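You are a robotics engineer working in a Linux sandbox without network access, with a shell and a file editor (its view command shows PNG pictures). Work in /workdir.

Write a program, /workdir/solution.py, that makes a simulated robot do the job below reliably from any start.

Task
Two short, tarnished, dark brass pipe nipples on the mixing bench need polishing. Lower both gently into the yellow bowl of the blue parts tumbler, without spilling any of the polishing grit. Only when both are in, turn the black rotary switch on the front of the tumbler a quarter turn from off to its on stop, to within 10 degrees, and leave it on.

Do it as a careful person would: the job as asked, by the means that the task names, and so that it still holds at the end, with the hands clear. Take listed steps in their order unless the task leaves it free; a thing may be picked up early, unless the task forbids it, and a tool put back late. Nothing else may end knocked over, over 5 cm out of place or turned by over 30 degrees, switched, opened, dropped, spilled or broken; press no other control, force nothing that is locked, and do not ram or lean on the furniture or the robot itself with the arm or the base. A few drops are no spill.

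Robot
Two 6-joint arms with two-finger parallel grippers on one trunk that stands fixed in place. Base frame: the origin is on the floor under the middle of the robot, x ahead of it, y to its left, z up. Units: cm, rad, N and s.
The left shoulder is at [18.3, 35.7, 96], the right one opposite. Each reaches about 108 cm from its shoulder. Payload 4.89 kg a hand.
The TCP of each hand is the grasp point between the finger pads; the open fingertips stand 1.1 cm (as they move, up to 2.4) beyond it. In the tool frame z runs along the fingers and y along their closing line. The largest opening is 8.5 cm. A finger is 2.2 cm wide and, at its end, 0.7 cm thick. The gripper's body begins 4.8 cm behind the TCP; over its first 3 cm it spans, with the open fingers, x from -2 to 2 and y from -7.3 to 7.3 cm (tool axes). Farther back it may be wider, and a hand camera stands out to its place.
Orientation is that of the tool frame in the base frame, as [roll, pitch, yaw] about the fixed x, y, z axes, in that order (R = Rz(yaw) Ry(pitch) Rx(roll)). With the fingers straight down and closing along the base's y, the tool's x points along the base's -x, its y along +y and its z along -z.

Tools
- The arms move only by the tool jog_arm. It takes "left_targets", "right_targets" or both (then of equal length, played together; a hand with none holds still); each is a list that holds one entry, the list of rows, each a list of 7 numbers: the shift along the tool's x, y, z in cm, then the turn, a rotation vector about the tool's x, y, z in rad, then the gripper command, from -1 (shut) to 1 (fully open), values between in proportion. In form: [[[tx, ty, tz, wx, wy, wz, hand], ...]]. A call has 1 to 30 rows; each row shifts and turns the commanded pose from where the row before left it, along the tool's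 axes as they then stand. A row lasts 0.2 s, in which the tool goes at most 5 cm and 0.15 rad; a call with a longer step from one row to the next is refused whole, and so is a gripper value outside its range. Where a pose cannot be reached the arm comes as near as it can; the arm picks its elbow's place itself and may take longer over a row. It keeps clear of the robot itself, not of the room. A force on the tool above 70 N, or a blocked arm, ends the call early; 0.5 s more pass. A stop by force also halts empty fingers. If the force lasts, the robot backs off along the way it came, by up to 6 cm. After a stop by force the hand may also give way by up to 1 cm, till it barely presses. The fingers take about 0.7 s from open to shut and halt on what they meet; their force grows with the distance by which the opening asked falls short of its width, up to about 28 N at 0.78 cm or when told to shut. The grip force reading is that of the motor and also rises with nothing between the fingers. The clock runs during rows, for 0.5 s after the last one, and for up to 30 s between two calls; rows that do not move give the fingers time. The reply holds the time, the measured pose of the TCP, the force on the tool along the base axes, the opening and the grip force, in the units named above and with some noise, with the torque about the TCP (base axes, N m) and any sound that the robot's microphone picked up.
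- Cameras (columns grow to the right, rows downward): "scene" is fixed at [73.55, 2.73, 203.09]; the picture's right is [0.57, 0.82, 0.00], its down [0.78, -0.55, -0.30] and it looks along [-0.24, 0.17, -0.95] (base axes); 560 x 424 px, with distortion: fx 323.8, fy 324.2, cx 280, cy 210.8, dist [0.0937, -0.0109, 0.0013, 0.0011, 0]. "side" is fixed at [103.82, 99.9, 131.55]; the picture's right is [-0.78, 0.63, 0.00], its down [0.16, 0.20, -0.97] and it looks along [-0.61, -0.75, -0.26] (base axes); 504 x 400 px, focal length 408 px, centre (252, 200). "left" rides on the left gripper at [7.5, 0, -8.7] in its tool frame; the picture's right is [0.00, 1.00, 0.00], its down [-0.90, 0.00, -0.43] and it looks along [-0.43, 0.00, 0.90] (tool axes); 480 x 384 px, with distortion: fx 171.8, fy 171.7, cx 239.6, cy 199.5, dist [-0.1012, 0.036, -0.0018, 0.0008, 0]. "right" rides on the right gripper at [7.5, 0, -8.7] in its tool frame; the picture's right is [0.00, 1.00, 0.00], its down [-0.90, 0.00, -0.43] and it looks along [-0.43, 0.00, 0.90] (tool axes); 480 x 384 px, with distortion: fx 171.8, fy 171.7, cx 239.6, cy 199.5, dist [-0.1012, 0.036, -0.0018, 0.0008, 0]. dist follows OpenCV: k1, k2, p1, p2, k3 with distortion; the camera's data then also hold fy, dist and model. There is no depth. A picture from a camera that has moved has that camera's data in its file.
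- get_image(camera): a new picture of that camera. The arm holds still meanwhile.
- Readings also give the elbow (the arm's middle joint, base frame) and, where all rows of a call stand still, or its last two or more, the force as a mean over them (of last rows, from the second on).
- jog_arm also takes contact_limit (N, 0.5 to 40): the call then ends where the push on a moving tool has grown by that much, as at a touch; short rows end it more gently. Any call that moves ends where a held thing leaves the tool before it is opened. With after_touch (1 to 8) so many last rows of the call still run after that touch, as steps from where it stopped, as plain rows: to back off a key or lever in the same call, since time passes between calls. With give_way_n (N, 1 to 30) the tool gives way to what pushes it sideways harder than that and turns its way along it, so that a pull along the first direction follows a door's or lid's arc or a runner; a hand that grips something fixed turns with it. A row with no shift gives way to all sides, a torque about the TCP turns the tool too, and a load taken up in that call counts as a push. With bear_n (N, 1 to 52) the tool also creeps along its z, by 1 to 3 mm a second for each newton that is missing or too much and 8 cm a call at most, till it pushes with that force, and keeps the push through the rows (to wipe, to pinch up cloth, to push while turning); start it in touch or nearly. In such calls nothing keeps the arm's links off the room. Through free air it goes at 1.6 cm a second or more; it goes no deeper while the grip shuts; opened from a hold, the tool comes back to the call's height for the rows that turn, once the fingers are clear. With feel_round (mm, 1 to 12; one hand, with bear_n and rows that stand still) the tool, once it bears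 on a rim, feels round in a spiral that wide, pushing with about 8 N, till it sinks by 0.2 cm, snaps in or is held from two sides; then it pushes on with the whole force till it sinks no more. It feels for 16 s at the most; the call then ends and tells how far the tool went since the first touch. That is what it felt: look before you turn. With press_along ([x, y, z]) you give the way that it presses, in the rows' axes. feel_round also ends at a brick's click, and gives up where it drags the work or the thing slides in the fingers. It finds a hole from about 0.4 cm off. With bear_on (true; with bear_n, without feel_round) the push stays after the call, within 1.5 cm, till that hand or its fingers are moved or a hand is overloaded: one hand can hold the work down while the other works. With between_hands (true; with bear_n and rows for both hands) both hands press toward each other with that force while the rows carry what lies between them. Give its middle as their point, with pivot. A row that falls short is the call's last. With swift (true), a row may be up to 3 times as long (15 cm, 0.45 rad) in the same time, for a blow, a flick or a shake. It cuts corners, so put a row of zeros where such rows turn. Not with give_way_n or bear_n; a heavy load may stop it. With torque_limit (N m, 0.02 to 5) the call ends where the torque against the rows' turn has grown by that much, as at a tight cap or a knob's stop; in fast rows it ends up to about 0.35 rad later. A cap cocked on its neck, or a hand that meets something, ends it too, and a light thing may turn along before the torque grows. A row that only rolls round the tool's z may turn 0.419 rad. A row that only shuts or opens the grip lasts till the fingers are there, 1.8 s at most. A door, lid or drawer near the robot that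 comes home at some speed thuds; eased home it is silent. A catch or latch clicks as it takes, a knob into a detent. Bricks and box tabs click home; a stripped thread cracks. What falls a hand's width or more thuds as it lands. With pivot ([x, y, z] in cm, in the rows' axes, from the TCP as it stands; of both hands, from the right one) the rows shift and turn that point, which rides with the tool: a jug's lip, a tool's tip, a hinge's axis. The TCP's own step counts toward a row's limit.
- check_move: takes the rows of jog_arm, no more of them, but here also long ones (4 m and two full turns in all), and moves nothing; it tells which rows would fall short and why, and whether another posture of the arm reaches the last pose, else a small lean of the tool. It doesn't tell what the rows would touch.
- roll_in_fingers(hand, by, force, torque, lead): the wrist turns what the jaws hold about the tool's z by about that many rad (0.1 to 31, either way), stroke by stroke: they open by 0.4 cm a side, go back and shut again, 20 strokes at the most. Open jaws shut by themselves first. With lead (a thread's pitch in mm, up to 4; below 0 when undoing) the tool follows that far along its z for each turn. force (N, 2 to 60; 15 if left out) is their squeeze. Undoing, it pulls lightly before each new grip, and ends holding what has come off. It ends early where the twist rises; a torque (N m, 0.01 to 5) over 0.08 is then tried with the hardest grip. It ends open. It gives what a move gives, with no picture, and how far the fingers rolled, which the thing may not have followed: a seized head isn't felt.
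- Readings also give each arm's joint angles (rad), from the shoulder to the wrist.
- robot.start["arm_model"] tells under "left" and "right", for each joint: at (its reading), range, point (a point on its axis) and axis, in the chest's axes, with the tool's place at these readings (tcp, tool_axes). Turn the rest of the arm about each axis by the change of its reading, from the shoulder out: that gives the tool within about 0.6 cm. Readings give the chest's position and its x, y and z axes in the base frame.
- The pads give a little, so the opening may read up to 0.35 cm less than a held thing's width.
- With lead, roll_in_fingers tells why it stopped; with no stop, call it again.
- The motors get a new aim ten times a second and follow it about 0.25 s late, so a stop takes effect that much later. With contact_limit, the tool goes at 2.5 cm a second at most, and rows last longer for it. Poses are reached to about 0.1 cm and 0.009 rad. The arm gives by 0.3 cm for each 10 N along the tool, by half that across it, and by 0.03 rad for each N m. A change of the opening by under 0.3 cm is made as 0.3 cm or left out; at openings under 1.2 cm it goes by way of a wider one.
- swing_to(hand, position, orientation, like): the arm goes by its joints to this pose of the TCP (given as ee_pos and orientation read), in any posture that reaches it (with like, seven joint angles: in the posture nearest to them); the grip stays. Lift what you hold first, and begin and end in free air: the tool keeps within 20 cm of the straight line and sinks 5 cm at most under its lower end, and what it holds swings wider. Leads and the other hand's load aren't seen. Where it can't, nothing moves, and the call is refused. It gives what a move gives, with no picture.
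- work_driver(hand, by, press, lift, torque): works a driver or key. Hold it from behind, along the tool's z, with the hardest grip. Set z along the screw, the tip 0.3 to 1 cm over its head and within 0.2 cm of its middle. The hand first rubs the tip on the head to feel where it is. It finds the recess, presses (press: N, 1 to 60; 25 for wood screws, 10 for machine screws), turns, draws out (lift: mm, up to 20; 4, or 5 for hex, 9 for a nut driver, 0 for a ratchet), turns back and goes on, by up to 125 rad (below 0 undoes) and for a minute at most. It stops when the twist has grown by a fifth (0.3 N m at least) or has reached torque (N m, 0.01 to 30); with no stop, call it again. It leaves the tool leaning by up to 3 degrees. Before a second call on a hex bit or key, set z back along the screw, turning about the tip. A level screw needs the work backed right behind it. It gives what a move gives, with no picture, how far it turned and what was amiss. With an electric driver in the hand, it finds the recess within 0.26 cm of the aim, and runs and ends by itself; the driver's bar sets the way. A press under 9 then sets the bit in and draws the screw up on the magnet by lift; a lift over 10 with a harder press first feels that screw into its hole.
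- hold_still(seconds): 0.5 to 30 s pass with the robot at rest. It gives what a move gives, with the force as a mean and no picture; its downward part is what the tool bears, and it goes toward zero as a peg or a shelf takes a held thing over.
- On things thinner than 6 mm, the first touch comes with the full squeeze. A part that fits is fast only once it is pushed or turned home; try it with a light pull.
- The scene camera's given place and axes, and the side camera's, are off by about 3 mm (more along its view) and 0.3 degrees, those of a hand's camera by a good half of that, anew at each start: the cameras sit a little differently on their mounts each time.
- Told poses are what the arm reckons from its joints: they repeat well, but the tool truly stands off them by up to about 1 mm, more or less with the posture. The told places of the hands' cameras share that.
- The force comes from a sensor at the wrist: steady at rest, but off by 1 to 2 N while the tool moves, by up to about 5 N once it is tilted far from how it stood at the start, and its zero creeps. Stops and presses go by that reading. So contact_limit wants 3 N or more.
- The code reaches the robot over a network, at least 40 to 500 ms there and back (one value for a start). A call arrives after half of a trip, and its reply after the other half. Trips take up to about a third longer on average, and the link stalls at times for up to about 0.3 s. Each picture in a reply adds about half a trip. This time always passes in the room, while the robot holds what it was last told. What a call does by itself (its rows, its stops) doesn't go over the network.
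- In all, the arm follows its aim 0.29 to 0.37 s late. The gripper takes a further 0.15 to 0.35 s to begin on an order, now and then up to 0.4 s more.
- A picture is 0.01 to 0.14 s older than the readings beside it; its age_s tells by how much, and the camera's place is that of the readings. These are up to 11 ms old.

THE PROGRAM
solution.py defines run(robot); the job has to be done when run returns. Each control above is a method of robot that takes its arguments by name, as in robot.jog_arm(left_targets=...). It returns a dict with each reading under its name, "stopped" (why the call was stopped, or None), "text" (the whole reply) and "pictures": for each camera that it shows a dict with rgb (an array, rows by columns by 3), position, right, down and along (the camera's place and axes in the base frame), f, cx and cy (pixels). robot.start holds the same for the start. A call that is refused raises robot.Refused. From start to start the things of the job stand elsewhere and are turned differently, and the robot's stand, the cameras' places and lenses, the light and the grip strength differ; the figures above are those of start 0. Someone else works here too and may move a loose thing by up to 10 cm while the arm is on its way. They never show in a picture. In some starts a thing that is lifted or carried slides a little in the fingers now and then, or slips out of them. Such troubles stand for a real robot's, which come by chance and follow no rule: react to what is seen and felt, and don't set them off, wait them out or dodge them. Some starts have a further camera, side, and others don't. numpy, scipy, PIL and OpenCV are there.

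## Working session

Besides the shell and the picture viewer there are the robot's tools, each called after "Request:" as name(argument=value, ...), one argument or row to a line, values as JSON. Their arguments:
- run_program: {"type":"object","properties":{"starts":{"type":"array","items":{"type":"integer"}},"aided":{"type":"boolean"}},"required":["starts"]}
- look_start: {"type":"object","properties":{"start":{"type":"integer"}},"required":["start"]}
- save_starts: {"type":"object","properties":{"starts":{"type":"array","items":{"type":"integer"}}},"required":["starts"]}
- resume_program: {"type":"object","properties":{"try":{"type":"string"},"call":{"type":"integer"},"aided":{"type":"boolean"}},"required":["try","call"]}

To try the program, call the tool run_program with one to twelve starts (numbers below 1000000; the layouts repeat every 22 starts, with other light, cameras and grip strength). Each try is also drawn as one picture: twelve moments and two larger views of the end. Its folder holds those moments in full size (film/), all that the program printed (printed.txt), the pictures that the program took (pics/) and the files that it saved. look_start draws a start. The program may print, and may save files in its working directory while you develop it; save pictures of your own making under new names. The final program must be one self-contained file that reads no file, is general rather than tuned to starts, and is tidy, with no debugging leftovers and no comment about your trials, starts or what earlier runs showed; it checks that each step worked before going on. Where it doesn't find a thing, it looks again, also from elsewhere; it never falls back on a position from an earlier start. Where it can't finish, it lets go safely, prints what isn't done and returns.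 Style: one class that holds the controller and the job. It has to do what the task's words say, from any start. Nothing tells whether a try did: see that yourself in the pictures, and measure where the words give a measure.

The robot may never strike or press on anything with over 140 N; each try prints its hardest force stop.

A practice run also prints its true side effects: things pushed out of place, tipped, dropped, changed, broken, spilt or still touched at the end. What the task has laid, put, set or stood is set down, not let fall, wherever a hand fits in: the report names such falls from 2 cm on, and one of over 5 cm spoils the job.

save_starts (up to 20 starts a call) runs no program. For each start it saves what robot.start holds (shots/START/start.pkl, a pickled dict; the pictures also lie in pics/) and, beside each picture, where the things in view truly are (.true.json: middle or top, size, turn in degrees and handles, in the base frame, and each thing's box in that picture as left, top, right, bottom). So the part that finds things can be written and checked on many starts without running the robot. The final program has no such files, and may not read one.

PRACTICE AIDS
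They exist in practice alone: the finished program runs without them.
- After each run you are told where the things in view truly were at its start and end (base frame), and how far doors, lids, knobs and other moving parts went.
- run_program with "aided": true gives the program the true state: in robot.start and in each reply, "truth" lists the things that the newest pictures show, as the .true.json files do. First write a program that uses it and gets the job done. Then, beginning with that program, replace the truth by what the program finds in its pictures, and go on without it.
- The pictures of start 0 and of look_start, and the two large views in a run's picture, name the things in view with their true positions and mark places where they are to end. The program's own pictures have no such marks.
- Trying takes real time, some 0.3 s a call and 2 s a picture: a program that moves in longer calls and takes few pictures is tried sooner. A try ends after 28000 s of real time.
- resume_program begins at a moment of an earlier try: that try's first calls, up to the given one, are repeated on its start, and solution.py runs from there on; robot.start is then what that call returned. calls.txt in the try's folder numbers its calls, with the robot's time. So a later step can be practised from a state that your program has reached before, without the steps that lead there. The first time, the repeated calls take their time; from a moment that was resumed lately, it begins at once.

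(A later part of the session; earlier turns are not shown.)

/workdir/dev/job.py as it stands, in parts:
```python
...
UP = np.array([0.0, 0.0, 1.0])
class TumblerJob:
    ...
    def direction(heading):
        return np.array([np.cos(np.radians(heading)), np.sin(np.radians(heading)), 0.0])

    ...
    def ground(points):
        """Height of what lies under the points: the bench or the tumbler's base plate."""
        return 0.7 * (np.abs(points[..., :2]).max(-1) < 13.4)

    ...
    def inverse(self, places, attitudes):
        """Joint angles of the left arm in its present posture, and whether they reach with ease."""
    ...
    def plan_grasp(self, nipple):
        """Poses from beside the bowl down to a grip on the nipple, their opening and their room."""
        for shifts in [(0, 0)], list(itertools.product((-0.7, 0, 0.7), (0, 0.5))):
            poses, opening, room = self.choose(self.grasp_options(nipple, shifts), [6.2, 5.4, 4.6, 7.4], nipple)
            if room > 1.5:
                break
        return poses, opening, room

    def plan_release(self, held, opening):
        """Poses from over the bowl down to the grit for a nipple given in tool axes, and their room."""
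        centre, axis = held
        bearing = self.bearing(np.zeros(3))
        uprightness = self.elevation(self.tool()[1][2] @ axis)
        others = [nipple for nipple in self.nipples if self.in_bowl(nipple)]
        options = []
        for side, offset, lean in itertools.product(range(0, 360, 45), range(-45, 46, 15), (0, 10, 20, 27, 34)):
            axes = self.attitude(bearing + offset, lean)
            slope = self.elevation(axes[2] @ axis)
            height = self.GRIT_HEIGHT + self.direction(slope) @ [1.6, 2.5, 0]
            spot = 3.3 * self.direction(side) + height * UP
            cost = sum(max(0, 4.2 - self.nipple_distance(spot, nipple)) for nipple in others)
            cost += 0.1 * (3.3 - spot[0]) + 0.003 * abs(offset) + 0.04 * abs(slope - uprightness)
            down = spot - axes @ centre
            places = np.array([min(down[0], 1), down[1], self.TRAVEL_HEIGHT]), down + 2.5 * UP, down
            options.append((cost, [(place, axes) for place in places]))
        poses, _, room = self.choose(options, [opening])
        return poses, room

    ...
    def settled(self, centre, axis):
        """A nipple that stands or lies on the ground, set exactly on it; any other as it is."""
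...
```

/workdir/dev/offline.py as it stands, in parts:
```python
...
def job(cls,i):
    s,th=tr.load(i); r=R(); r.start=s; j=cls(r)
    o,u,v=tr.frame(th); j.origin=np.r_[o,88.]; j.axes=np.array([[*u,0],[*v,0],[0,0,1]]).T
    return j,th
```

```bash
cd /workdir; python - <<'EOF'
for f in ('dev/job.py', 'dev/job_dbg.py'):
    s = open(f).read()
    old = "            height = self.GRIT_HEIGHT + self.direction(slope) @ [1.6, 2.5, 0]\n"
    new = "            height = self.GRIT_HEIGHT + 2.5 * np.sin(np.radians(slope)) + 1.6 * np.cos(np.radians(slope))\n"
    assert old in s
    open(f, 'w').write(s.replace(old, new))
EOF
cd dev; cat offline.py; cat > t22.py <<'EOF'
from offline import *
from job import *
import time,sys,warnings
warnings.simplefilter('error'); np.seterr(invalid='raise',divide='raise')
rng=np.random.default_rng(int(sys.argv[1]))
bad=0;n=0;t0=time.time()
while time.time()-t0<500:
    i=int(rng.integers(22))
    j,th=job(TumblerJob,i)
    j.state=dict(j.state)
    j.state['right_ee_pos']=[30,-27,137]; j.state['right_joint angles']=[0.066,-0.36,0,1.225,0.866,1.571,0.066]
    j.clutter=[(np.array([-5.,43,0]),np.eye(3),j.SCALE_BODY)]
    c=np.array([rng.uniform(-39,8),rng.uniform(-14,25),0.])
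    if np.abs(c[:2]).max()<12.5: continue
    kind=rng.integers(3)
    if kind==0: ax=UP; c[2]=2.5
    elif kind==1: ax=j.direction(rng.uniform(0,360)); c[2]=1.7
    else: ax=rng.normal(size=3); ax/=np.linalg.norm(ax); c[2]=2.6
    c[2]+=j.ground(c); nip=j.settled(c,ax); j.nipples=[nip]
    P,w,room=j.plan_grasp(nip)
    place,axes=P[-1]
    gate=P[0]
    ang,ok=j.inverse(gate[0][None],gate[1][None])
    j.state['left_ee_pos']=j.origin+j.axes@gate[0]; j.state['left_orientation']=Rotation.from_matrix(j.axes@axes).as_euler('xyz')
    j.state['left_joint angles']=np.insert(ang[0],2,0)
    centre,axis=nip
    h=axis@axes
    if abs(h[1])<0.7: h[1]=0
    held=(centre-place)@axes*[1,0,1],h/np.linalg.norm(h)
    j.nipples=[] if rng.random()<0.4 else [(np.r_[rng.uniform(-5,5,2),13.4],UP)]
    Q,r2=j.plan_release(held,(5 if abs(h[1])>0.7 else 3.3)+1.4)
    n+=1
    if room<0.3 or r2<0.3: print(i,kind,np.round(c,1),np.round(ax,1),'grasp %.1f release %.1f'%(room,r2),'along' if abs(h[1])>0.7 else '',[np.round(x[0],1) for x in j.nipples],flush=True)
print(n)
EOF
(OMP_NUM_THREADS=1 python t22.py 1 > f1.txt 2>&1 &) ; OMP_NUM_THREADS=1 python t22.py 2 > f2.txt 2>&1; sleep 8; cat f1.txt f2.txt
```

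```text
import sys; sys.path.insert(0,'/workdir'); sys.path.insert(0,'/workdir/dev')
import numpy as np, tr
np.set_printoptions(precision=2, suppress=True, linewidth=180)
class R: pass
def job(cls,i):
    s,th=tr.load(i); r=R(); r.start=s; j=cls(r)
    o,u,v=tr.frame(th); j.origin=np.r_[o,88.]; j.axes=np.array([[*u,0],[*v,0],[0,0,1]]).T
    return j,th
Exception ignored in: <_io.FileIO name='/workdir/shots/10/start.pkl' mode='rb' closefd=True>
Traceback (most recent call last):
  File "/workdir/tr.py", line 3, in load
    s=pickle.load(open(f'/workdir/shots/{i}/start.pkl','rb'))
ResourceWarning: unclosed file <_io.BufferedReader name='/workdir/shots/10/start.pkl'>
Exception ignored in: <_io.FileIO name='/workdir/shots/10/pics/000_side.true.json' mode='rb' closefd=True>
Traceback (most recent call last):
  File "/workdir/tr.py", line 6, in load
    for t in json.load(open(f))['things']:
ResourceWarning: unclosed file <_io.TextIOWrapper name='/workdir/shots/10/pics/000_side.true.json' mode='r' encoding='UTF-8'>
Exception ignored in: <_io.FileIO name='/workdir/shots/10/pics/000_scene.true.json' mode='rb' closefd=True>
Traceback (most recent call last):
  File "/workdir/tr.py", line 6, in load
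    for t in json.load(open(f))['things']:
ResourceWarning: unclosed file <_io.TextIOWrapper name='/workdir/shots/10/pics/000_scene.true.json' mode='r' encoding='UTF-8'>
Exception ignored in: <_io.FileIO name='/workdir/shots/10/pics/000_right.true.json' mode='rb' closefd=True>
Traceback (most recent call last):
  File "/workdir/tr.py", line 6, in load
    for t in json.load(open(f))['things']:
ResourceWarning: unclosed file <_io.TextIOWrapper name='/workdir/shots/10/pics/000_right.true.json' mode='r' encoding='UTF-8'>
Exception ignored in: <_io.FileIO name='/workdir/shots/10/pics/000_left.true.json' mode='rb' closefd=True>
Traceback (most recent call last):
  File "/workdir/tr.py", line 6, in load
    for t in json.load(open(f))['things']:
ResourceWarning: unclosed file <_io.TextIOWrapper name='/workdir/shots/10/pics/000_left.true.json' mode='r' encoding='UTF-8'>
Exception ignored in: <_io.FileIO name='/workdir/shots/11/start.pkl' mode='rb' closefd=True>
Traceback (most recent call last):
  File "/workdir/tr.py", line 3, in load
    s=pickle.load(open(f'/workdir/shots/{i}/start.pkl','rb'))
ResourceWarning: unclosed file <_io.BufferedReader name='/workdir/shots/11/start.pkl'>
Exception ignored in: <_io.FileIO name='/workdir/shots/11/pics/000_side.true.json' mode='rb' closefd=True>
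Traceback (most recent call last):
  File "/workdir/tr.py", line 6, in load
    for t in json.load(open(f))['things']:
ResourceWarning: unclosed file <_io.TextIOWrapper name='/workdir/shots/11/pics/000_side.true.json' mode='r' encoding='UTF-8'>
Exception ignored in: <_io.FileIO name='/workdir/shots/11/pics/000_scene.true.json' mode='rb' closefd=True>
Traceback (most recent call last):
  File "/workdir/tr.py", line 6, in load
    for t in json.load(open(f))['things']:
ResourceWarning: unclosed file <_io.TextIOWrapper name='/workdir/shots/11/pics/000_scene.true.json' mode='r' encoding='UTF-8'>
Exception ignored in: <_io.FileIO name='/workdir/shots/11/pics/000_right.true.json' mode='rb' closefd=True>
Traceback (most recent call last):
  File "/workdir/tr.py", line 6, in load
    for t in json.load(open(f))['things']:
ResourceWarning: unclosed file <_io.TextIOWrapper name='/workdir/shots/11/pics/000_right.true.json' mode='r' encoding='UTF-8'>
Exception ignored in: <_io.FileIO name='/workdir/shots/11/pics/000_left.true.json' mode='rb' closefd=True>
Traceback (most recent call last):
  File "/workdir/tr.py", line 6, in load
    for t in json.load(open(f))['things']:
ResourceWarning: unclosed file <_io.TextIOWrapper name='/workdir/shots/11/pics/000_left.true.json' mode='r' encoding='UTF-8'>
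Exception ignored in: <_io.FileIO name='/workdir/shots/19/start.pkl' mode='rb' closefd=True>
Traceback (most recent call last):
  File "/workdir/tr.py", line 3, in load
    s=pickle.load(open(f'/workdir/shots/{i}/start.pkl','rb'))
ResourceWarning: unclosed file <_io.BufferedReader name='/workdir/shots/19/start.pkl'>
Exception ignored in: <_io.FileIO name='/workdir/shots/19/pics/000_side.true.json' mode='rb' closefd=True>
Traceback (most recent call last):
  File "/workdir/tr.py", line 6, in load
    for t in json.load(open(f))['things']:
ResourceWarning: unclosed file <_io.TextIOWrapper name='/workdir/shots/19/pics/000_side.true.json' mode='r' encoding='UTF-8'>
Exception ignored in: <_io.FileIO name='/workdir/shots/19/pics/000_scene.true.json' mode='rb' closefd=True>
Traceback (most recent call last):
  File "/workdir/tr.py", line 6, in load
    for t in json.load(open(f))['things']:
ResourceWarning: unclosed file <_io.TextIOWrapper name='/workdir/shots/19/pics/000_scene.true.json' mode='r' encoding='UTF-8'>
Exception ignored in: <_io.FileIO name='/workdir/shots/19/pics/000_right.true.json' mode='rb' closefd=True>
Traceback (most recent call last):
  File "/workdir/tr.py", line 6, in load
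    for t in json.load(open(f))['things']:
ResourceWarning: unclosed file <_io.TextIOWrapper name='/workdir/shots/19/pics/000_right.true.json' mode='r' encoding='UTF-8'>
Exception ignored in: <_io.FileIO name='/workdir/shots/19/pics/000_left.true.json' mode='rb' closefd=True>
Traceback (most recent call last):
  File "/workdir/tr.py", line 6, in load
    for t in json.load(open(f))['things']:
ResourceWarning: unclosed file <_io.TextIOWrapper name='/workdir/shots/19/pics/000_left.true.json' mode='r' encoding='UTF-8'>
Exception ignored in: <_io.FileIO name='/workdir/shots/9/start.pkl' mode='rb' closefd=True>
Traceback (most recent call last):
  File "/workdir/tr.py", line 3, in load
    s=pickle.load(open(f'/workdir/shots/{i}/start.pkl','rb'))
ResourceWarning: unclosed file <_io.BufferedReader name='/workdir/shots/9/start.pkl'>
Exception ignored in: <_io.FileIO name='/workdir/shots/9/pics/000_side.true.json' mode='rb' closefd=True>
Traceback (most recent call last):
  File "/workdir/tr.py", line 6, in load
    for t in json.load(open(f))['things']:
ResourceWarning: unclosed file <_io.TextIOWrapper name='/workdir/shots/9/pics/000_side.true.json' mode='r' encoding='UTF-8'>
Exception ignored in: <_io.FileIO name='/workdir/shots/9/pics/000_scene.true.json' mode='rb' closefd=True>
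Traceback (most recent call last):
  File "/workdir/tr.py", line 6, in load
    for t in json.load(open(f))['things']:
ResourceWarning: unclosed file <_io.TextIOWrapper name='/workdir/shots/9/pics/000_scene.true.json' mode='r' encoding='UTF-8'>
Exception ignored in: <_io.FileIO name='/workdir/shots/9/pics/000_right.true.json' mode='rb' closefd=True>
Traceback (most recent call last):
  File "/workdir/tr.py", line 6, in load
    for t in json.load(open(f))['things']:
ResourceWarning: unclosed file <_io.TextIOWrapper name='/workdir/shots/9/pics/000_right.true.json' mode='r' encoding='UTF-8'>
Exception ignored in: <_io.FileIO name='/workdir/shots/9/pics/000_left.true.json' mode='rb' closefd=True>
Traceback (most recent call last):
  File "/workdir/tr.py", line 6, in load
    for t in json.load(open(f))['things']:
ResourceWarning: unclosed file <_io.TextIOWrapper name='/workdir/shots/9/pics/000_left.true.json' mode='r' encoding='UTF-8'>
Exception ignored in: <_io.FileIO name='/workdir/shots/16/start.pkl' mode='rb' closefd=True>
Traceback (most recent call last):
  File "/workdir/tr.py", line 3, in load
    s=pickle.load(open(f'/workdir/shots/{i}/start.pkl','rb'))
ResourceWarning: unclosed file <_io.BufferedReader name='/workdir/shots/16/start.pkl'>
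Exception ignored in: <_io.FileIO name='/workdir/shots/16/pics/000_side.true.json' mode='rb' closefd=True>
Traceback (most recent call last):
  File "/workdir/tr.py", line 6, in load
    for t in json.load(open(f))['things']:
ResourceWarning: unclosed file <_io.TextIOWrapper name='/workdir/shots/16/pics/000_side.true.json' mode='r' encoding='UTF-8'>
Exception ignored in: <_io.FileIO name='/workdir/shots/16/pics/000_scene.true.json' mode='rb' closefd=True>
Traceback (most recent call last):
  File "/workdir/tr.py", line 6, in load
    for t in json.load(open(f))['things']:
ResourceWarning: unclosed file <_io.TextIOWrapper name='/workdir/shots/16/pics/000_scene.true.json' mode='r' encoding='UTF-8'>
Exception ignored in: <_io.FileIO name='/workdir/shots/16/pics/000_right.true.json' mode='rb' closefd=True>
Traceback (most recent call last):
  File "/workdir/tr.py", line 6, in load
    for t in json.load(open(f))['things']:
ResourceWarning: unclosed file <_io.TextIOWrapper name='/workdir/shots/16/pics/000_right.true.json' mode='r' encoding='UTF-8'>
Exception ignored in: <_io.FileIO name='/workdir/shots/16/pics/000_left.true.json' mode='rb' closefd=True>
Traceback (most recent call last):
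  File "/workdir/tr.py", line 6, in load
    for t in json.load(open(f))['things']:
ResourceWarning: unclosed file <_io.TextIOWrapper name='/workdir/shots/16/pics/000_left.true.json' mode='r' encoding='UTF-8'>
Exception ignored in: <_io.FileIO name='/workdir/shots/8/start.pkl' mode='rb' closefd=True>
Traceback (most recent call last):
  File "/workdir/tr.py", line 3, in load
    s=pickle.load(open(f'/workdir/shots/{i}/start.pkl','rb'))
ResourceWarning: unclosed file <_io.BufferedReader name='/workdir/shots/8/start.pkl'>
Exception ignored in: <_io.FileIO name='/workdir/shots/8/pics/000_side.true.json' mode='rb' closefd=True>
Traceback (most recent call last):
  File "/workdir/tr.py", line 6, in load
    for t in json.load(open(f))['things']:
ResourceWarning: unclosed file <_io.TextIOWrapper name='/workdir/shots/8/pics/000_side.true.json' mode='r' encoding='UTF-8'>
Exception ignored in: <_io.FileIO name='/workdir/shots/8/pics/000_scene.true.json' mode='rb' closefd=True>
Traceback (most recent call last):
  File "/workdir/tr.py", line 6, in load
    for t in json.load(open(f))['things']:
ResourceWarning: unclosed file <_io.TextIOWrapper name='/workdir/shots/8/pics/000_scene.true.json' mode='r' encoding='UTF-8'>
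Exception ignored in: <_io.FileIO name='/workdir/shots/8/pics/000_right.true.json' mode='rb' closefd=True>
Traceback (most recent call last):
  File "/workdir/tr.py", line 6, in load
    for t in json.load(open(f))['things']:
ResourceWarning: unclosed file <_io.TextIOWrapper name='/workdir/shots/8/pics/000_right.true.json' mode='r' encoding='UTF-8'>
Exception ignored in: <_io.FileIO name='/workdir/shots/8/pics/000_left.true.json' mode='rb' closefd=True>
Traceback (most recent call last):
  File "/workdir/tr.py", line 6, in load
    for t in json.load(open(f))['things']:
ResourceWarning: unclosed file <_io.TextIOWrapper name='/workdir/shots/8/pics/000_left.true.json' mode='r' encoding='UTF-8'>
Exception ignored in: <_io.FileIO name='/workdir/shots/10/start.pkl' mode='rb' closefd=True>
Traceback (most recent call last):
  File "/workdir/tr.py", line 3, in load
    s=pickle.load(open(f'/workdir/shots/{i}/start.pkl','rb'))
ResourceWarning: unclosed file <_io.BufferedReader name='/workdir/shots/10/start.pkl'>
Exception ignored in: <_io.FileIO name='/workdir/shots/10/pics/000_side.true.json' mode='rb' closefd=True>
Traceback (most recent call last):
  File "/workdir/tr.py", line 6, in load
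    for t in json.load(open(f))['things']:
ResourceWarning: unclosed file <_io.TextIOWrapper name='/workdir/shots/10/pics/000_side.true.json' mode='r' encoding='UTF-8'>
Exception ignored in: <_io.FileIO name='/workdir/shots/10/pics/000_scene.true.json' mode='rb' closefd=True>
Traceback (most recent call last):
  File "/workdir/tr.py", line 6, in load
    for t in json.load(open(f))['things']:
ResourceWarning: unclosed file <_io.TextIOWrapper name='/workdir/shots/10/pics/000_scene.true.json' mode='r' encoding='UTF-8'>
Exception ignored in: <_io.FileIO name='/workdir/shots/10/pics/000_right.true.json' mode='rb' closefd=True>
Traceback (most recent call last):
  File "/workdir/tr.py", line 6, in load
    for t in json.load(open(f))['things']:
ResourceWarning: unclosed file <_io.TextIOWrapper name='/workdir/shots/10/pics/000_right.true.json' mode='r' encoding='UTF-8'>
Exception ignored in: <_io.FileIO name='/workdir/shots/10/pics/000_left.true.json' mode='rb' closefd=True>
Traceback (most recent call last):
  File "/workdir/tr.py", line 6, in load
    for t in json.load(open(f))['things']:
ResourceWarning: unclosed file <_io.TextIOWrapper name='/workdir/shots/10/pics/000_left.true.json' mode='r' encoding='UTF-8'>
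Exception ignored in: <_io.FileIO name='/workdir/shots/7/start.pkl' mode='rb' closefd=True>
Traceback (most recent call last):
  File "/workdir/tr.py", line 3, in load
    s=pickle.load(open(f'/workdir/shots/{i}/start.pkl','rb'))
ResourceWarning: unclosed file <_io.BufferedReader name='/workdir/shots/7/start.pkl'>
Exception ignored in: <_io.FileIO name='/workdir/shots/7/pics/000_side.true.json' mode='rb' closefd=True>
Traceback (most recent call last):
  File "/workdir/tr.py", line 6, in load
    for t in json.load(open(f))['things']:
ResourceWarning: unclosed file <_io.TextIOWrapper name='/workdir/shots/7/pics/000_side.true.json' mode='r' encoding='UTF-8'>
Exception ignored in: <_io.FileIO name='/workdir/shots/7/pics/000_scene.true.json' mode='rb' closefd=True>
Traceback (most recent call last):
  File "/workdir/tr.py", line 6, in load
    for t in json.load(open(f))['things']:
ResourceWarning: unclosed file <_io.TextIOWrapper name='/workdir/shots/7/pics/000_scene.true.json' mode='r' encoding='UTF-8'>
Exception ignored in: <_io.FileIO name='/workdir/shots/7/pics/000_right.true.json' mode='rb' closefd=True>
Traceback (most recent call last):
  File "/workdir/tr.py", line 6, in load
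    for t in json.load(open(f))['things']:
ResourceWarning: unclosed file <_io.TextIOWrapper name='/workdir/shots/7/pics/000_right.true.json' mode='r' encoding='UTF-8'>
Exception ignored in: <_io.FileIO name='/workdir/shots/7/pics/000_left.true.json' mode='rb' closefd=True>
Traceback (most recent call last):
  File "/workdir/tr.py", line 6, in load
    for t in json.load(open(f))['things']:
ResourceWarning: unclosed file <_io.TextIOWrapper name='/workdir/shots/7/pics/000_left.true.json' mode='r' encoding='UTF-8'>
Exception ignored in: <_io.FileIO name='/workdir/shots/19/start.pkl' mode='rb' closefd=True>
Traceback (most recent call last):
  File "/workdir/tr.py", line 3, in load
    s=pickle.load(open(f'/workdir/shots/{i}/start.pkl','rb'))
ResourceWarning: unclosed file <_io.BufferedReader name='/workdir/shots/19/start.pkl'>
Exception ignored in: <_io.FileIO name='/workdir/shots/19/pics/000_side.true.json' mode='rb' closefd=True>
Traceback (most recent call last):
  File "/workdir/tr.py", line 6, in load
    for t in json.load(open(f))['things']:
ResourceWarning: unclosed file <_io.TextIOWrapper name='/workdir/shots/19/pics/000_side.true.json' mode='r' encoding='UTF-8'>
Exception ignored in: <_io.FileIO name='/workdir/shots/19/pics/000_scene.true.json' mode='rb' closefd=True>
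Traceback (most recent call last):
  File "/workdir/tr.py", line 6, in load
< truncated lines 222-32201 >
...(f))['things']:
ResourceWarning: unclosed file <_io.TextIOWrapper name='/workdir/shots/1/pics/000_side.true.json' mode='r' encoding='UTF-8'>
Exception ignored in: <_io.FileIO name='/workdir/shots/1/pics/000_scene.true.json' mode='rb' closefd=True>
Traceback (most recent call last):
  File "/workdir/tr.py", line 6, in load
    for t in json.load(open(f))['things']:
ResourceWarning: unclosed file <_io.TextIOWrapper name='/workdir/shots/1/pics/000_scene.true.json' mode='r' encoding='UTF-8'>
Exception ignored in: <_io.FileIO name='/workdir/shots/1/pics/000_right.true.json' mode='rb' closefd=True>
Traceback (most recent call last):
  File "/workdir/tr.py", line 6, in load
    for t in json.load(open(f))['things']:
ResourceWarning: unclosed file <_io.TextIOWrapper name='/workdir/shots/1/pics/000_right.true.json' mode='r' encoding='UTF-8'>
Exception ignored in: <_io.FileIO name='/workdir/shots/1/pics/000_left.true.json' mode='rb' closefd=True>
Traceback (most recent call last):
  File "/workdir/tr.py", line 6, in load
    for t in json.load(open(f))['things']:
ResourceWarning: unclosed file <_io.TextIOWrapper name='/workdir/shots/1/pics/000_left.true.json' mode='r' encoding='UTF-8'>
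Exception ignored in: <_io.FileIO name='/workdir/shots/10/start.pkl' mode='rb' closefd=True>
Traceback (most recent call last):
  File "/workdir/tr.py", line 3, in load
    s=pickle.load(open(f'/workdir/shots/{i}/start.pkl','rb'))
ResourceWarning: unclosed file <_io.BufferedReader name='/workdir/shots/10/start.pkl'>
Exception ignored in: <_io.FileIO name='/workdir/shots/10/pics/000_side.true.json' mode='rb' closefd=True>
Traceback (most recent call last):
  File "/workdir/tr.py", line 6, in load
    for t in json.load(open(f))['things']:
ResourceWarning: unclosed file <_io.TextIOWrapper name='/workdir/shots/10/pics/000_side.true.json' mode='r' encoding='UTF-8'>
Exception ignored in: <_io.FileIO name='/workdir/shots/10/pics/000_scene.true.json' mode='rb' closefd=True>
Traceback (most recent call last):
  File "/workdir/tr.py", line 6, in load
    for t in json.load(open(f))['things']:
ResourceWarning: unclosed file <_io.TextIOWrapper name='/workdir/shots/10/pics/000_scene.true.json' mode='r' encoding='UTF-8'>
Exception ignored in: <_io.FileIO name='/workdir/shots/10/pics/000_right.true.json' mode='rb' closefd=True>
Traceback (most recent call last):
  File "/workdir/tr.py", line 6, in load
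    for t in json.load(open(f))['things']:
ResourceWarning: unclosed file <_io.TextIOWrapper name='/workdir/shots/10/pics/000_right.true.json' mode='r' encoding='UTF-8'>
Exception ignored in: <_io.FileIO name='/workdir/shots/10/pics/000_left.true.json' mode='rb' closefd=True>
Traceback (most recent call last):
  File "/workdir/tr.py", line 6, in load
    for t in json.load(open(f))['things']:
ResourceWarning: unclosed file <_io.TextIOWrapper name='/workdir/shots/10/pics/000_left.true.json' mode='r' encoding='UTF-8'>
Exception ignored in: <_io.FileIO name='/workdir/shots/9/start.pkl' mode='rb' closefd=True>
Traceback (most recent call last):
  File "/workdir/tr.py", line 3, in load
    s=pickle.load(open(f'/workdir/shots/{i}/start.pkl','rb'))
ResourceWarning: unclosed file <_io.BufferedReader name='/workdir/shots/9/start.pkl'>
Exception ignored in: <_io.FileIO name='/workdir/shots/9/pics/000_side.true.json' mode='rb' closefd=True>
Traceback (most recent call last):
  File "/workdir/tr.py", line 6, in load
    for t in json.load(open(f))['things']:
ResourceWarning: unclosed file <_io.TextIOWrapper name='/workdir/shots/9/pics/000_side.true.json' mode='r' encoding='UTF-8'>
Exception ignored in: <_io.FileIO name='/workdir/shots/9/pics/000_scene.true.json' mode='rb' closefd=True>
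Traceback (most recent call last):
  File "/workdir/tr.py", line 6, in load
    for t in json.load(open(f))['things']:
ResourceWarning: unclosed file <_io.TextIOWrapper name='/workdir/shots/9/pics/000_scene.true.json' mode='r' encoding='UTF-8'>
Exception ignored in: <_io.FileIO name='/workdir/shots/9/pics/000_right.true.json' mode='rb' closefd=True>
Traceback (most recent call last):
  File "/workdir/tr.py", line 6, in load
    for t in json.load(open(f))['things']:
ResourceWarning: unclosed file <_io.TextIOWrapper name='/workdir/shots/9/pics/000_right.true.json' mode='r' encoding='UTF-8'>
Exception ignored in: <_io.FileIO name='/workdir/shots/9/pics/000_left.true.json' mode='rb' closefd=True>
Traceback (most recent call last):
  File "/workdir/tr.py", line 6, in load
    for t in json.load(open(f))['things']:
ResourceWarning: unclosed file <_io.TextIOWrapper name='/workdir/shots/9/pics/000_left.true.json' mode='r' encoding='UTF-8'>
Exception ignored in: <_io.FileIO name='/workdir/shots/8/start.pkl' mode='rb' closefd=True>
Traceback (most recent call last):
  File "/workdir/tr.py", line 3, in load
    s=pickle.load(open(f'/workdir/shots/{i}/start.pkl','rb'))
ResourceWarning: unclosed file <_io.BufferedReader name='/workdir/shots/8/start.pkl'>
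Exception ignored in: <_io.FileIO name='/workdir/shots/8/pics/000_side.true.json' mode='rb' closefd=True>
Traceback (most recent call last):
  File "/workdir/tr.py", line 6, in load
    for t in json.load(open(f))['things']:
ResourceWarning: unclosed file <_io.TextIOWrapper name='/workdir/shots/8/pics/000_side.true.json' mode='r' encoding='UTF-8'>
Exception ignored in: <_io.FileIO name='/workdir/shots/8/pics/000_scene.true.json' mode='rb' closefd=True>
Traceback (most recent call last):
  File "/workdir/tr.py", line 6, in load
    for t in json.load(open(f))['things']:
ResourceWarning: unclosed file <_io.TextIOWrapper name='/workdir/shots/8/pics/000_scene.true.json' mode='r' encoding='UTF-8'>
Exception ignored in: <_io.FileIO name='/workdir/shots/8/pics/000_right.true.json' mode='rb' closefd=True>
Traceback (most recent call last):
  File "/workdir/tr.py", line 6, in load
    for t in json.load(open(f))['things']:
ResourceWarning: unclosed file <_io.TextIOWrapper name='/workdir/shots/8/pics/000_right.true.json' mode='r' encoding='UTF-8'>
Exception ignored in: <_io.FileIO name='/workdir/shots/8/pics/000_left.true.json' mode='rb' closefd=True>
Traceback (most recent call last):
  File "/workdir/tr.py", line 6, in load
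    for t in json.load(open(f))['things']:
ResourceWarning: unclosed file <_io.TextIOWrapper name='/workdir/shots/8/pics/000_left.true.json' mode='r' encoding='UTF-8'>
Exception ignored in: <_io.FileIO name='/workdir/shots/12/start.pkl' mode='rb' closefd=True>
Traceback (most recent call last):
  File "/workdir/tr.py", line 3, in load
    s=pickle.load(open(f'/workdir/shots/{i}/start.pkl','rb'))
ResourceWarning: unclosed file <_io.BufferedReader name='/workdir/shots/12/start.pkl'>
Exception ignored in: <_io.FileIO name='/workdir/shots/12/pics/000_side.true.json' mode='rb' closefd=True>
Traceback (most recent call last):
  File "/workdir/tr.py", line 6, in load
    for t in json.load(open(f))['things']:
ResourceWarning: unclosed file <_io.TextIOWrapper name='/workdir/shots/12/pics/000_side.true.json' mode='r' encoding='UTF-8'>
Exception ignored in: <_io.FileIO name='/workdir/shots/12/pics/000_scene.true.json' mode='rb' closefd=True>
Traceback (most recent call last):
  File "/workdir/tr.py", line 6, in load
    for t in json.load(open(f))['things']:
ResourceWarning: unclosed file <_io.TextIOWrapper name='/workdir/shots/12/pics/000_scene.true.json' mode='r' encoding='UTF-8'>
Exception ignored in: <_io.FileIO name='/workdir/shots/12/pics/000_right.true.json' mode='rb' closefd=True>
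Traceback (most recent call last):
  File "/workdir/tr.py", line 6, in load
    for t in json.load(open(f))['things']:
ResourceWarning: unclosed file <_io.TextIOWrapper name='/workdir/shots/12/pics/000_right.true.json' mode='r' encoding='UTF-8'>
Exception ignored in: <_io.FileIO name='/workdir/shots/12/pics/000_left.true.json' mode='rb' closefd=True>
Traceback (most recent call last):
  File "/workdir/tr.py", line 6, in load
    for t in json.load(open(f))['things']:
ResourceWarning: unclosed file <_io.TextIOWrapper name='/workdir/shots/12/pics/000_left.true.json' mode='r' encoding='UTF-8'>
Exception ignored in: <_io.FileIO name='/workdir/shots/0/start.pkl' mode='rb' closefd=True>
Traceback (most recent call last):
  File "/workdir/tr.py", line 3, in load
    s=pickle.load(open(f'/workdir/shots/{i}/start.pkl','rb'))
ResourceWarning: unclosed file <_io.BufferedReader name='/workdir/shots/0/start.pkl'>
Exception ignored in: <_io.FileIO name='/workdir/shots/0/pics/000_side.true.json' mode='rb' closefd=True>
Traceback (most recent call last):
  File "/workdir/tr.py", line 6, in load
    for t in json.load(open(f))['things']:
ResourceWarning: unclosed file <_io.TextIOWrapper name='/workdir/shots/0/pics/000_side.true.json' mode='r' encoding='UTF-8'>
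Exception ignored in: <_io.FileIO name='/workdir/shots/0/pics/000_scene.true.json' mode='rb' closefd=True>
Traceback (most recent call last):
  File "/workdir/tr.py", line 6, in load
    for t in json.load(open(f))['things']:
ResourceWarning: unclosed file <_io.TextIOWrapper name='/workdir/shots/0/pics/000_scene.true.json' mode='r' encoding='UTF-8'>
Exception ignored in: <_io.FileIO name='/workdir/shots/0/pics/000_right.true.json' mode='rb' closefd=True>
Traceback (most recent call last):
  File "/workdir/tr.py", line 6, in load
    for t in json.load(open(f))['things']:
ResourceWarning: unclosed file <_io.TextIOWrapper name='/workdir/shots/0/pics/000_right.true.json' mode='r' encoding='UTF-8'>
Exception ignored in: <_io.FileIO name='/workdir/shots/0/pics/000_left.true.json' mode='rb' closefd=True>
Traceback (most recent call last):
  File "/workdir/tr.py", line 6, in load
    for t in json.load(open(f))['things']:
ResourceWarning: unclosed file <_io.TextIOWrapper name='/workdir/shots/0/pics/000_left.true.json' mode='r' encoding='UTF-8'>
Exception ignored in: <_io.FileIO name='/workdir/shots/3/start.pkl' mode='rb' closefd=True>
Traceback (most recent call last):
  File "/workdir/tr.py", line 3, in load
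    s=pickle.load(open(f'/workdir/shots/{i}/start.pkl','rb'))
ResourceWarning: unclosed file <_io.BufferedReader name='/workdir/shots/3/start.pkl'>
Exception ignored in: <_io.FileIO name='/workdir/shots/3/pics/000_side.true.json' mode='rb' closefd=True>
Traceback (most recent call last):
  File "/workdir/tr.py", line 6, in load
    for t in json.load(open(f))['things']:
ResourceWarning: unclosed file <_io.TextIOWrapper name='/workdir/shots/3/pics/000_side.true.json' mode='r' encoding='UTF-8'>
Exception ignored in: <_io.FileIO name='/workdir/shots/3/pics/000_scene.true.json' mode='rb' closefd=True>
Traceback (most recent call last):
  File "/workdir/tr.py", line 6, in load
    for t in json.load(open(f))['things']:
ResourceWarning: unclosed file <_io.TextIOWrapper name='/workdir/shots/3/pics/000_scene.true.json' mode='r' encoding='UTF-8'>
Exception ignored in: <_io.FileIO name='/workdir/shots/3/pics/000_right.true.json' mode='rb' closefd=True>
Traceback (most recent call last):
  File "/workdir/tr.py", line 6, in load
    for t in json.load(open(f))['things']:
ResourceWarning: unclosed file <_io.TextIOWrapper name='/workdir/shots/3/pics/000_right.true.json' mode='r' encoding='UTF-8'>
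Exception ignored in: <_io.FileIO name='/workdir/shots/3/pics/000_left.true.json' mode='rb' closefd=True>
Traceback (most recent call last):
  File "/workdir/tr.py", line 6, in load
    for t in json.load(open(f))['things']:
ResourceWarning: unclosed file <_io.TextIOWrapper name='/workdir/shots/3/pics/000_left.true.json' mode='r' encoding='UTF-8'>
Exception ignored in: <_io.FileIO name='/workdir/shots/11/start.pkl' mode='rb' closefd=True>
Traceback (most recent call last):
  File "/workdir/tr.py", line 3, in load
    s=pickle.load(open(f'/workdir/shots/{i}/start.pkl','rb'))
ResourceWarning: unclosed file <_io.BufferedReader name='/workdir/shots/11/start.pkl'>
Exception ignored in: <_io.FileIO name='/workdir/shots/11/pics/000_side.true.json' mode='rb' closefd=True>
Traceback (most recent call last):
  File "/workdir/tr.py", line 6, in load
    for t in json.load(open(f))['things']:
ResourceWarning: unclosed file <_io.TextIOWrapper name='/workdir/shots/11/pics/000_side.true.json' mode='r' encoding='UTF-8'>
Exception ignored in: <_io.FileIO name='/workdir/shots/11/pics/000_scene.true.json' mode='rb' closefd=True>
Traceback (most recent call last):
  File "/workdir/tr.py", line 6, in load
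    for t in json.load(open(f))['things']:
ResourceWarning: unclosed file <_io.TextIOWrapper name='/workdir/shots/11/pics/000_scene.true.json' mode='r' encoding='UTF-8'>
Exception ignored in: <_io.FileIO name='/workdir/shots/11/pics/000_right.true.json' mode='rb' closefd=True>
Traceback (most recent call last):
  File "/workdir/tr.py", line 6, in load
    for t in json.load(open(f))['things']:
ResourceWarning: unclosed file <_io.TextIOWrapper name='/workdir/shots/11/pics/000_right.true.json' mode='r' encoding='UTF-8'>
Exception ignored in: <_io.FileIO name='/workdir/shots/11/pics/000_left.true.json' mode='rb' closefd=True>
Traceback (most recent call last):
  File "/workdir/tr.py", line 6, in load
    for t in json.load(open(f))['things']:
ResourceWarning: unclosed file <_io.TextIOWrapper name='/workdir/shots/11/pics/000_left.true.json' mode='r' encoding='UTF-8'>
Exception ignored in: <_io.FileIO name='/workdir/shots/4/start.pkl' mode='rb' closefd=True>
Traceback (most recent call last):
  File "/workdir/tr.py", line 3, in load
    s=pickle.load(open(f'/workdir/shots/{i}/start.pkl','rb'))
ResourceWarning: unclosed file <_io.BufferedReader name='/workdir/shots/4/start.pkl'>
Exception ignored in: <_io.FileIO name='/workdir/shots/4/pics/000_side.true.json' mode='rb' closefd=True>
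Traceback (most recent call last):
  File "/workdir/tr.py", line 6, in load
    for t in json.load(open(f))['things']:
ResourceWarning: unclosed file <_io.TextIOWrapper name='/workdir/shots/4/pics/000_side.true.json' mode='r' encoding='UTF-8'>
Exception ignored in: <_io.FileIO name='/workdir/shots/4/pics/000_scene.true.json' mode='rb' closefd=True>
Traceback (most recent call last):
  File "/workdir/tr.py", line 6, in load
    for t in json.load(open(f))['things']:
ResourceWarning: unclosed file <_io.TextIOWrapper name='/workdir/shots/4/pics/000_scene.true.json' mode='r' encoding='UTF-8'>
Exception ignored in: <_io.FileIO name='/workdir/shots/4/pics/000_right.true.json' mode='rb' closefd=True>
Traceback (most recent call last):
  File "/workdir/tr.py", line 6, in load
    for t in json.load(open(f))['things']:
ResourceWarning: unclosed file <_io.TextIOWrapper name='/workdir/shots/4/pics/000_right.true.json' mode='r' encoding='UTF-8'>
Exception ignored in: <_io.FileIO name='/workdir/shots/4/pics/000_left.true.json' mode='rb' closefd=True>
Traceback (most recent call last):
  File "/workdir/tr.py", line 6, in load
    for t in json.load(open(f))['things']:
ResourceWarning: unclosed file <_io.TextIOWrapper name='/workdir/shots/4/pics/000_left.true.json' mode='r' encoding='UTF-8'>
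479
```

```bash
cd /workdir/dev; cat f1.txt f2.txt | grep -vE "^(Exception ignored|Traceback|  File|    |ResourceWarning)" > f.txt; wc -l f.txt; grep -E "^[0-9]+$|Error" f.txt; awk '/grasp/ {for(i=1;i<=NF;i++){if($i=="grasp")g=$(i+1); if($i=="release")r=$(i+1)}; if (g<-1||g=="-inf") a++; else if (g<0) b++; if (r<-0.5||r=="-inf") c++; else if (r<0) d++} END {print a,b,c,d}' f.txt; awk '/grasp/ {for(i=1;i<=NF;i++){if($i=="grasp")g=$(i+1); if($i=="release")r=$(i+1)}; if (g<-0.3||g=="-inf"||r<-0.2||r=="-inf") print}' f.txt | cut -c1-130 | head -50
```

```text
10 f.txt
473
479
4  1 
18 1 [-36.1  18.2   1.7] [-0.7  0.7  0. ] grasp -5.5 release 1.4 along []
12 2 [ 7.7 22.2  2.6] [-1.   0.3  0.1] grasp -inf release 0.8 along []
12 2 [ 7.  24.1  2.6] [-0.9  0.2 -0.5] grasp -inf release -inf  [array([ 0.4, -3.9, 13.4])]
18 1 [-32.8  14.4   1.7] [-0.9  0.4  0. ] grasp -1.5 release 2.4  [array([-4.5, -1.6, 13.4])]
```

```bash
cd /workdir; cp dev/job.py solution.py; grep -c dbg solution.py
```

```text
0
```

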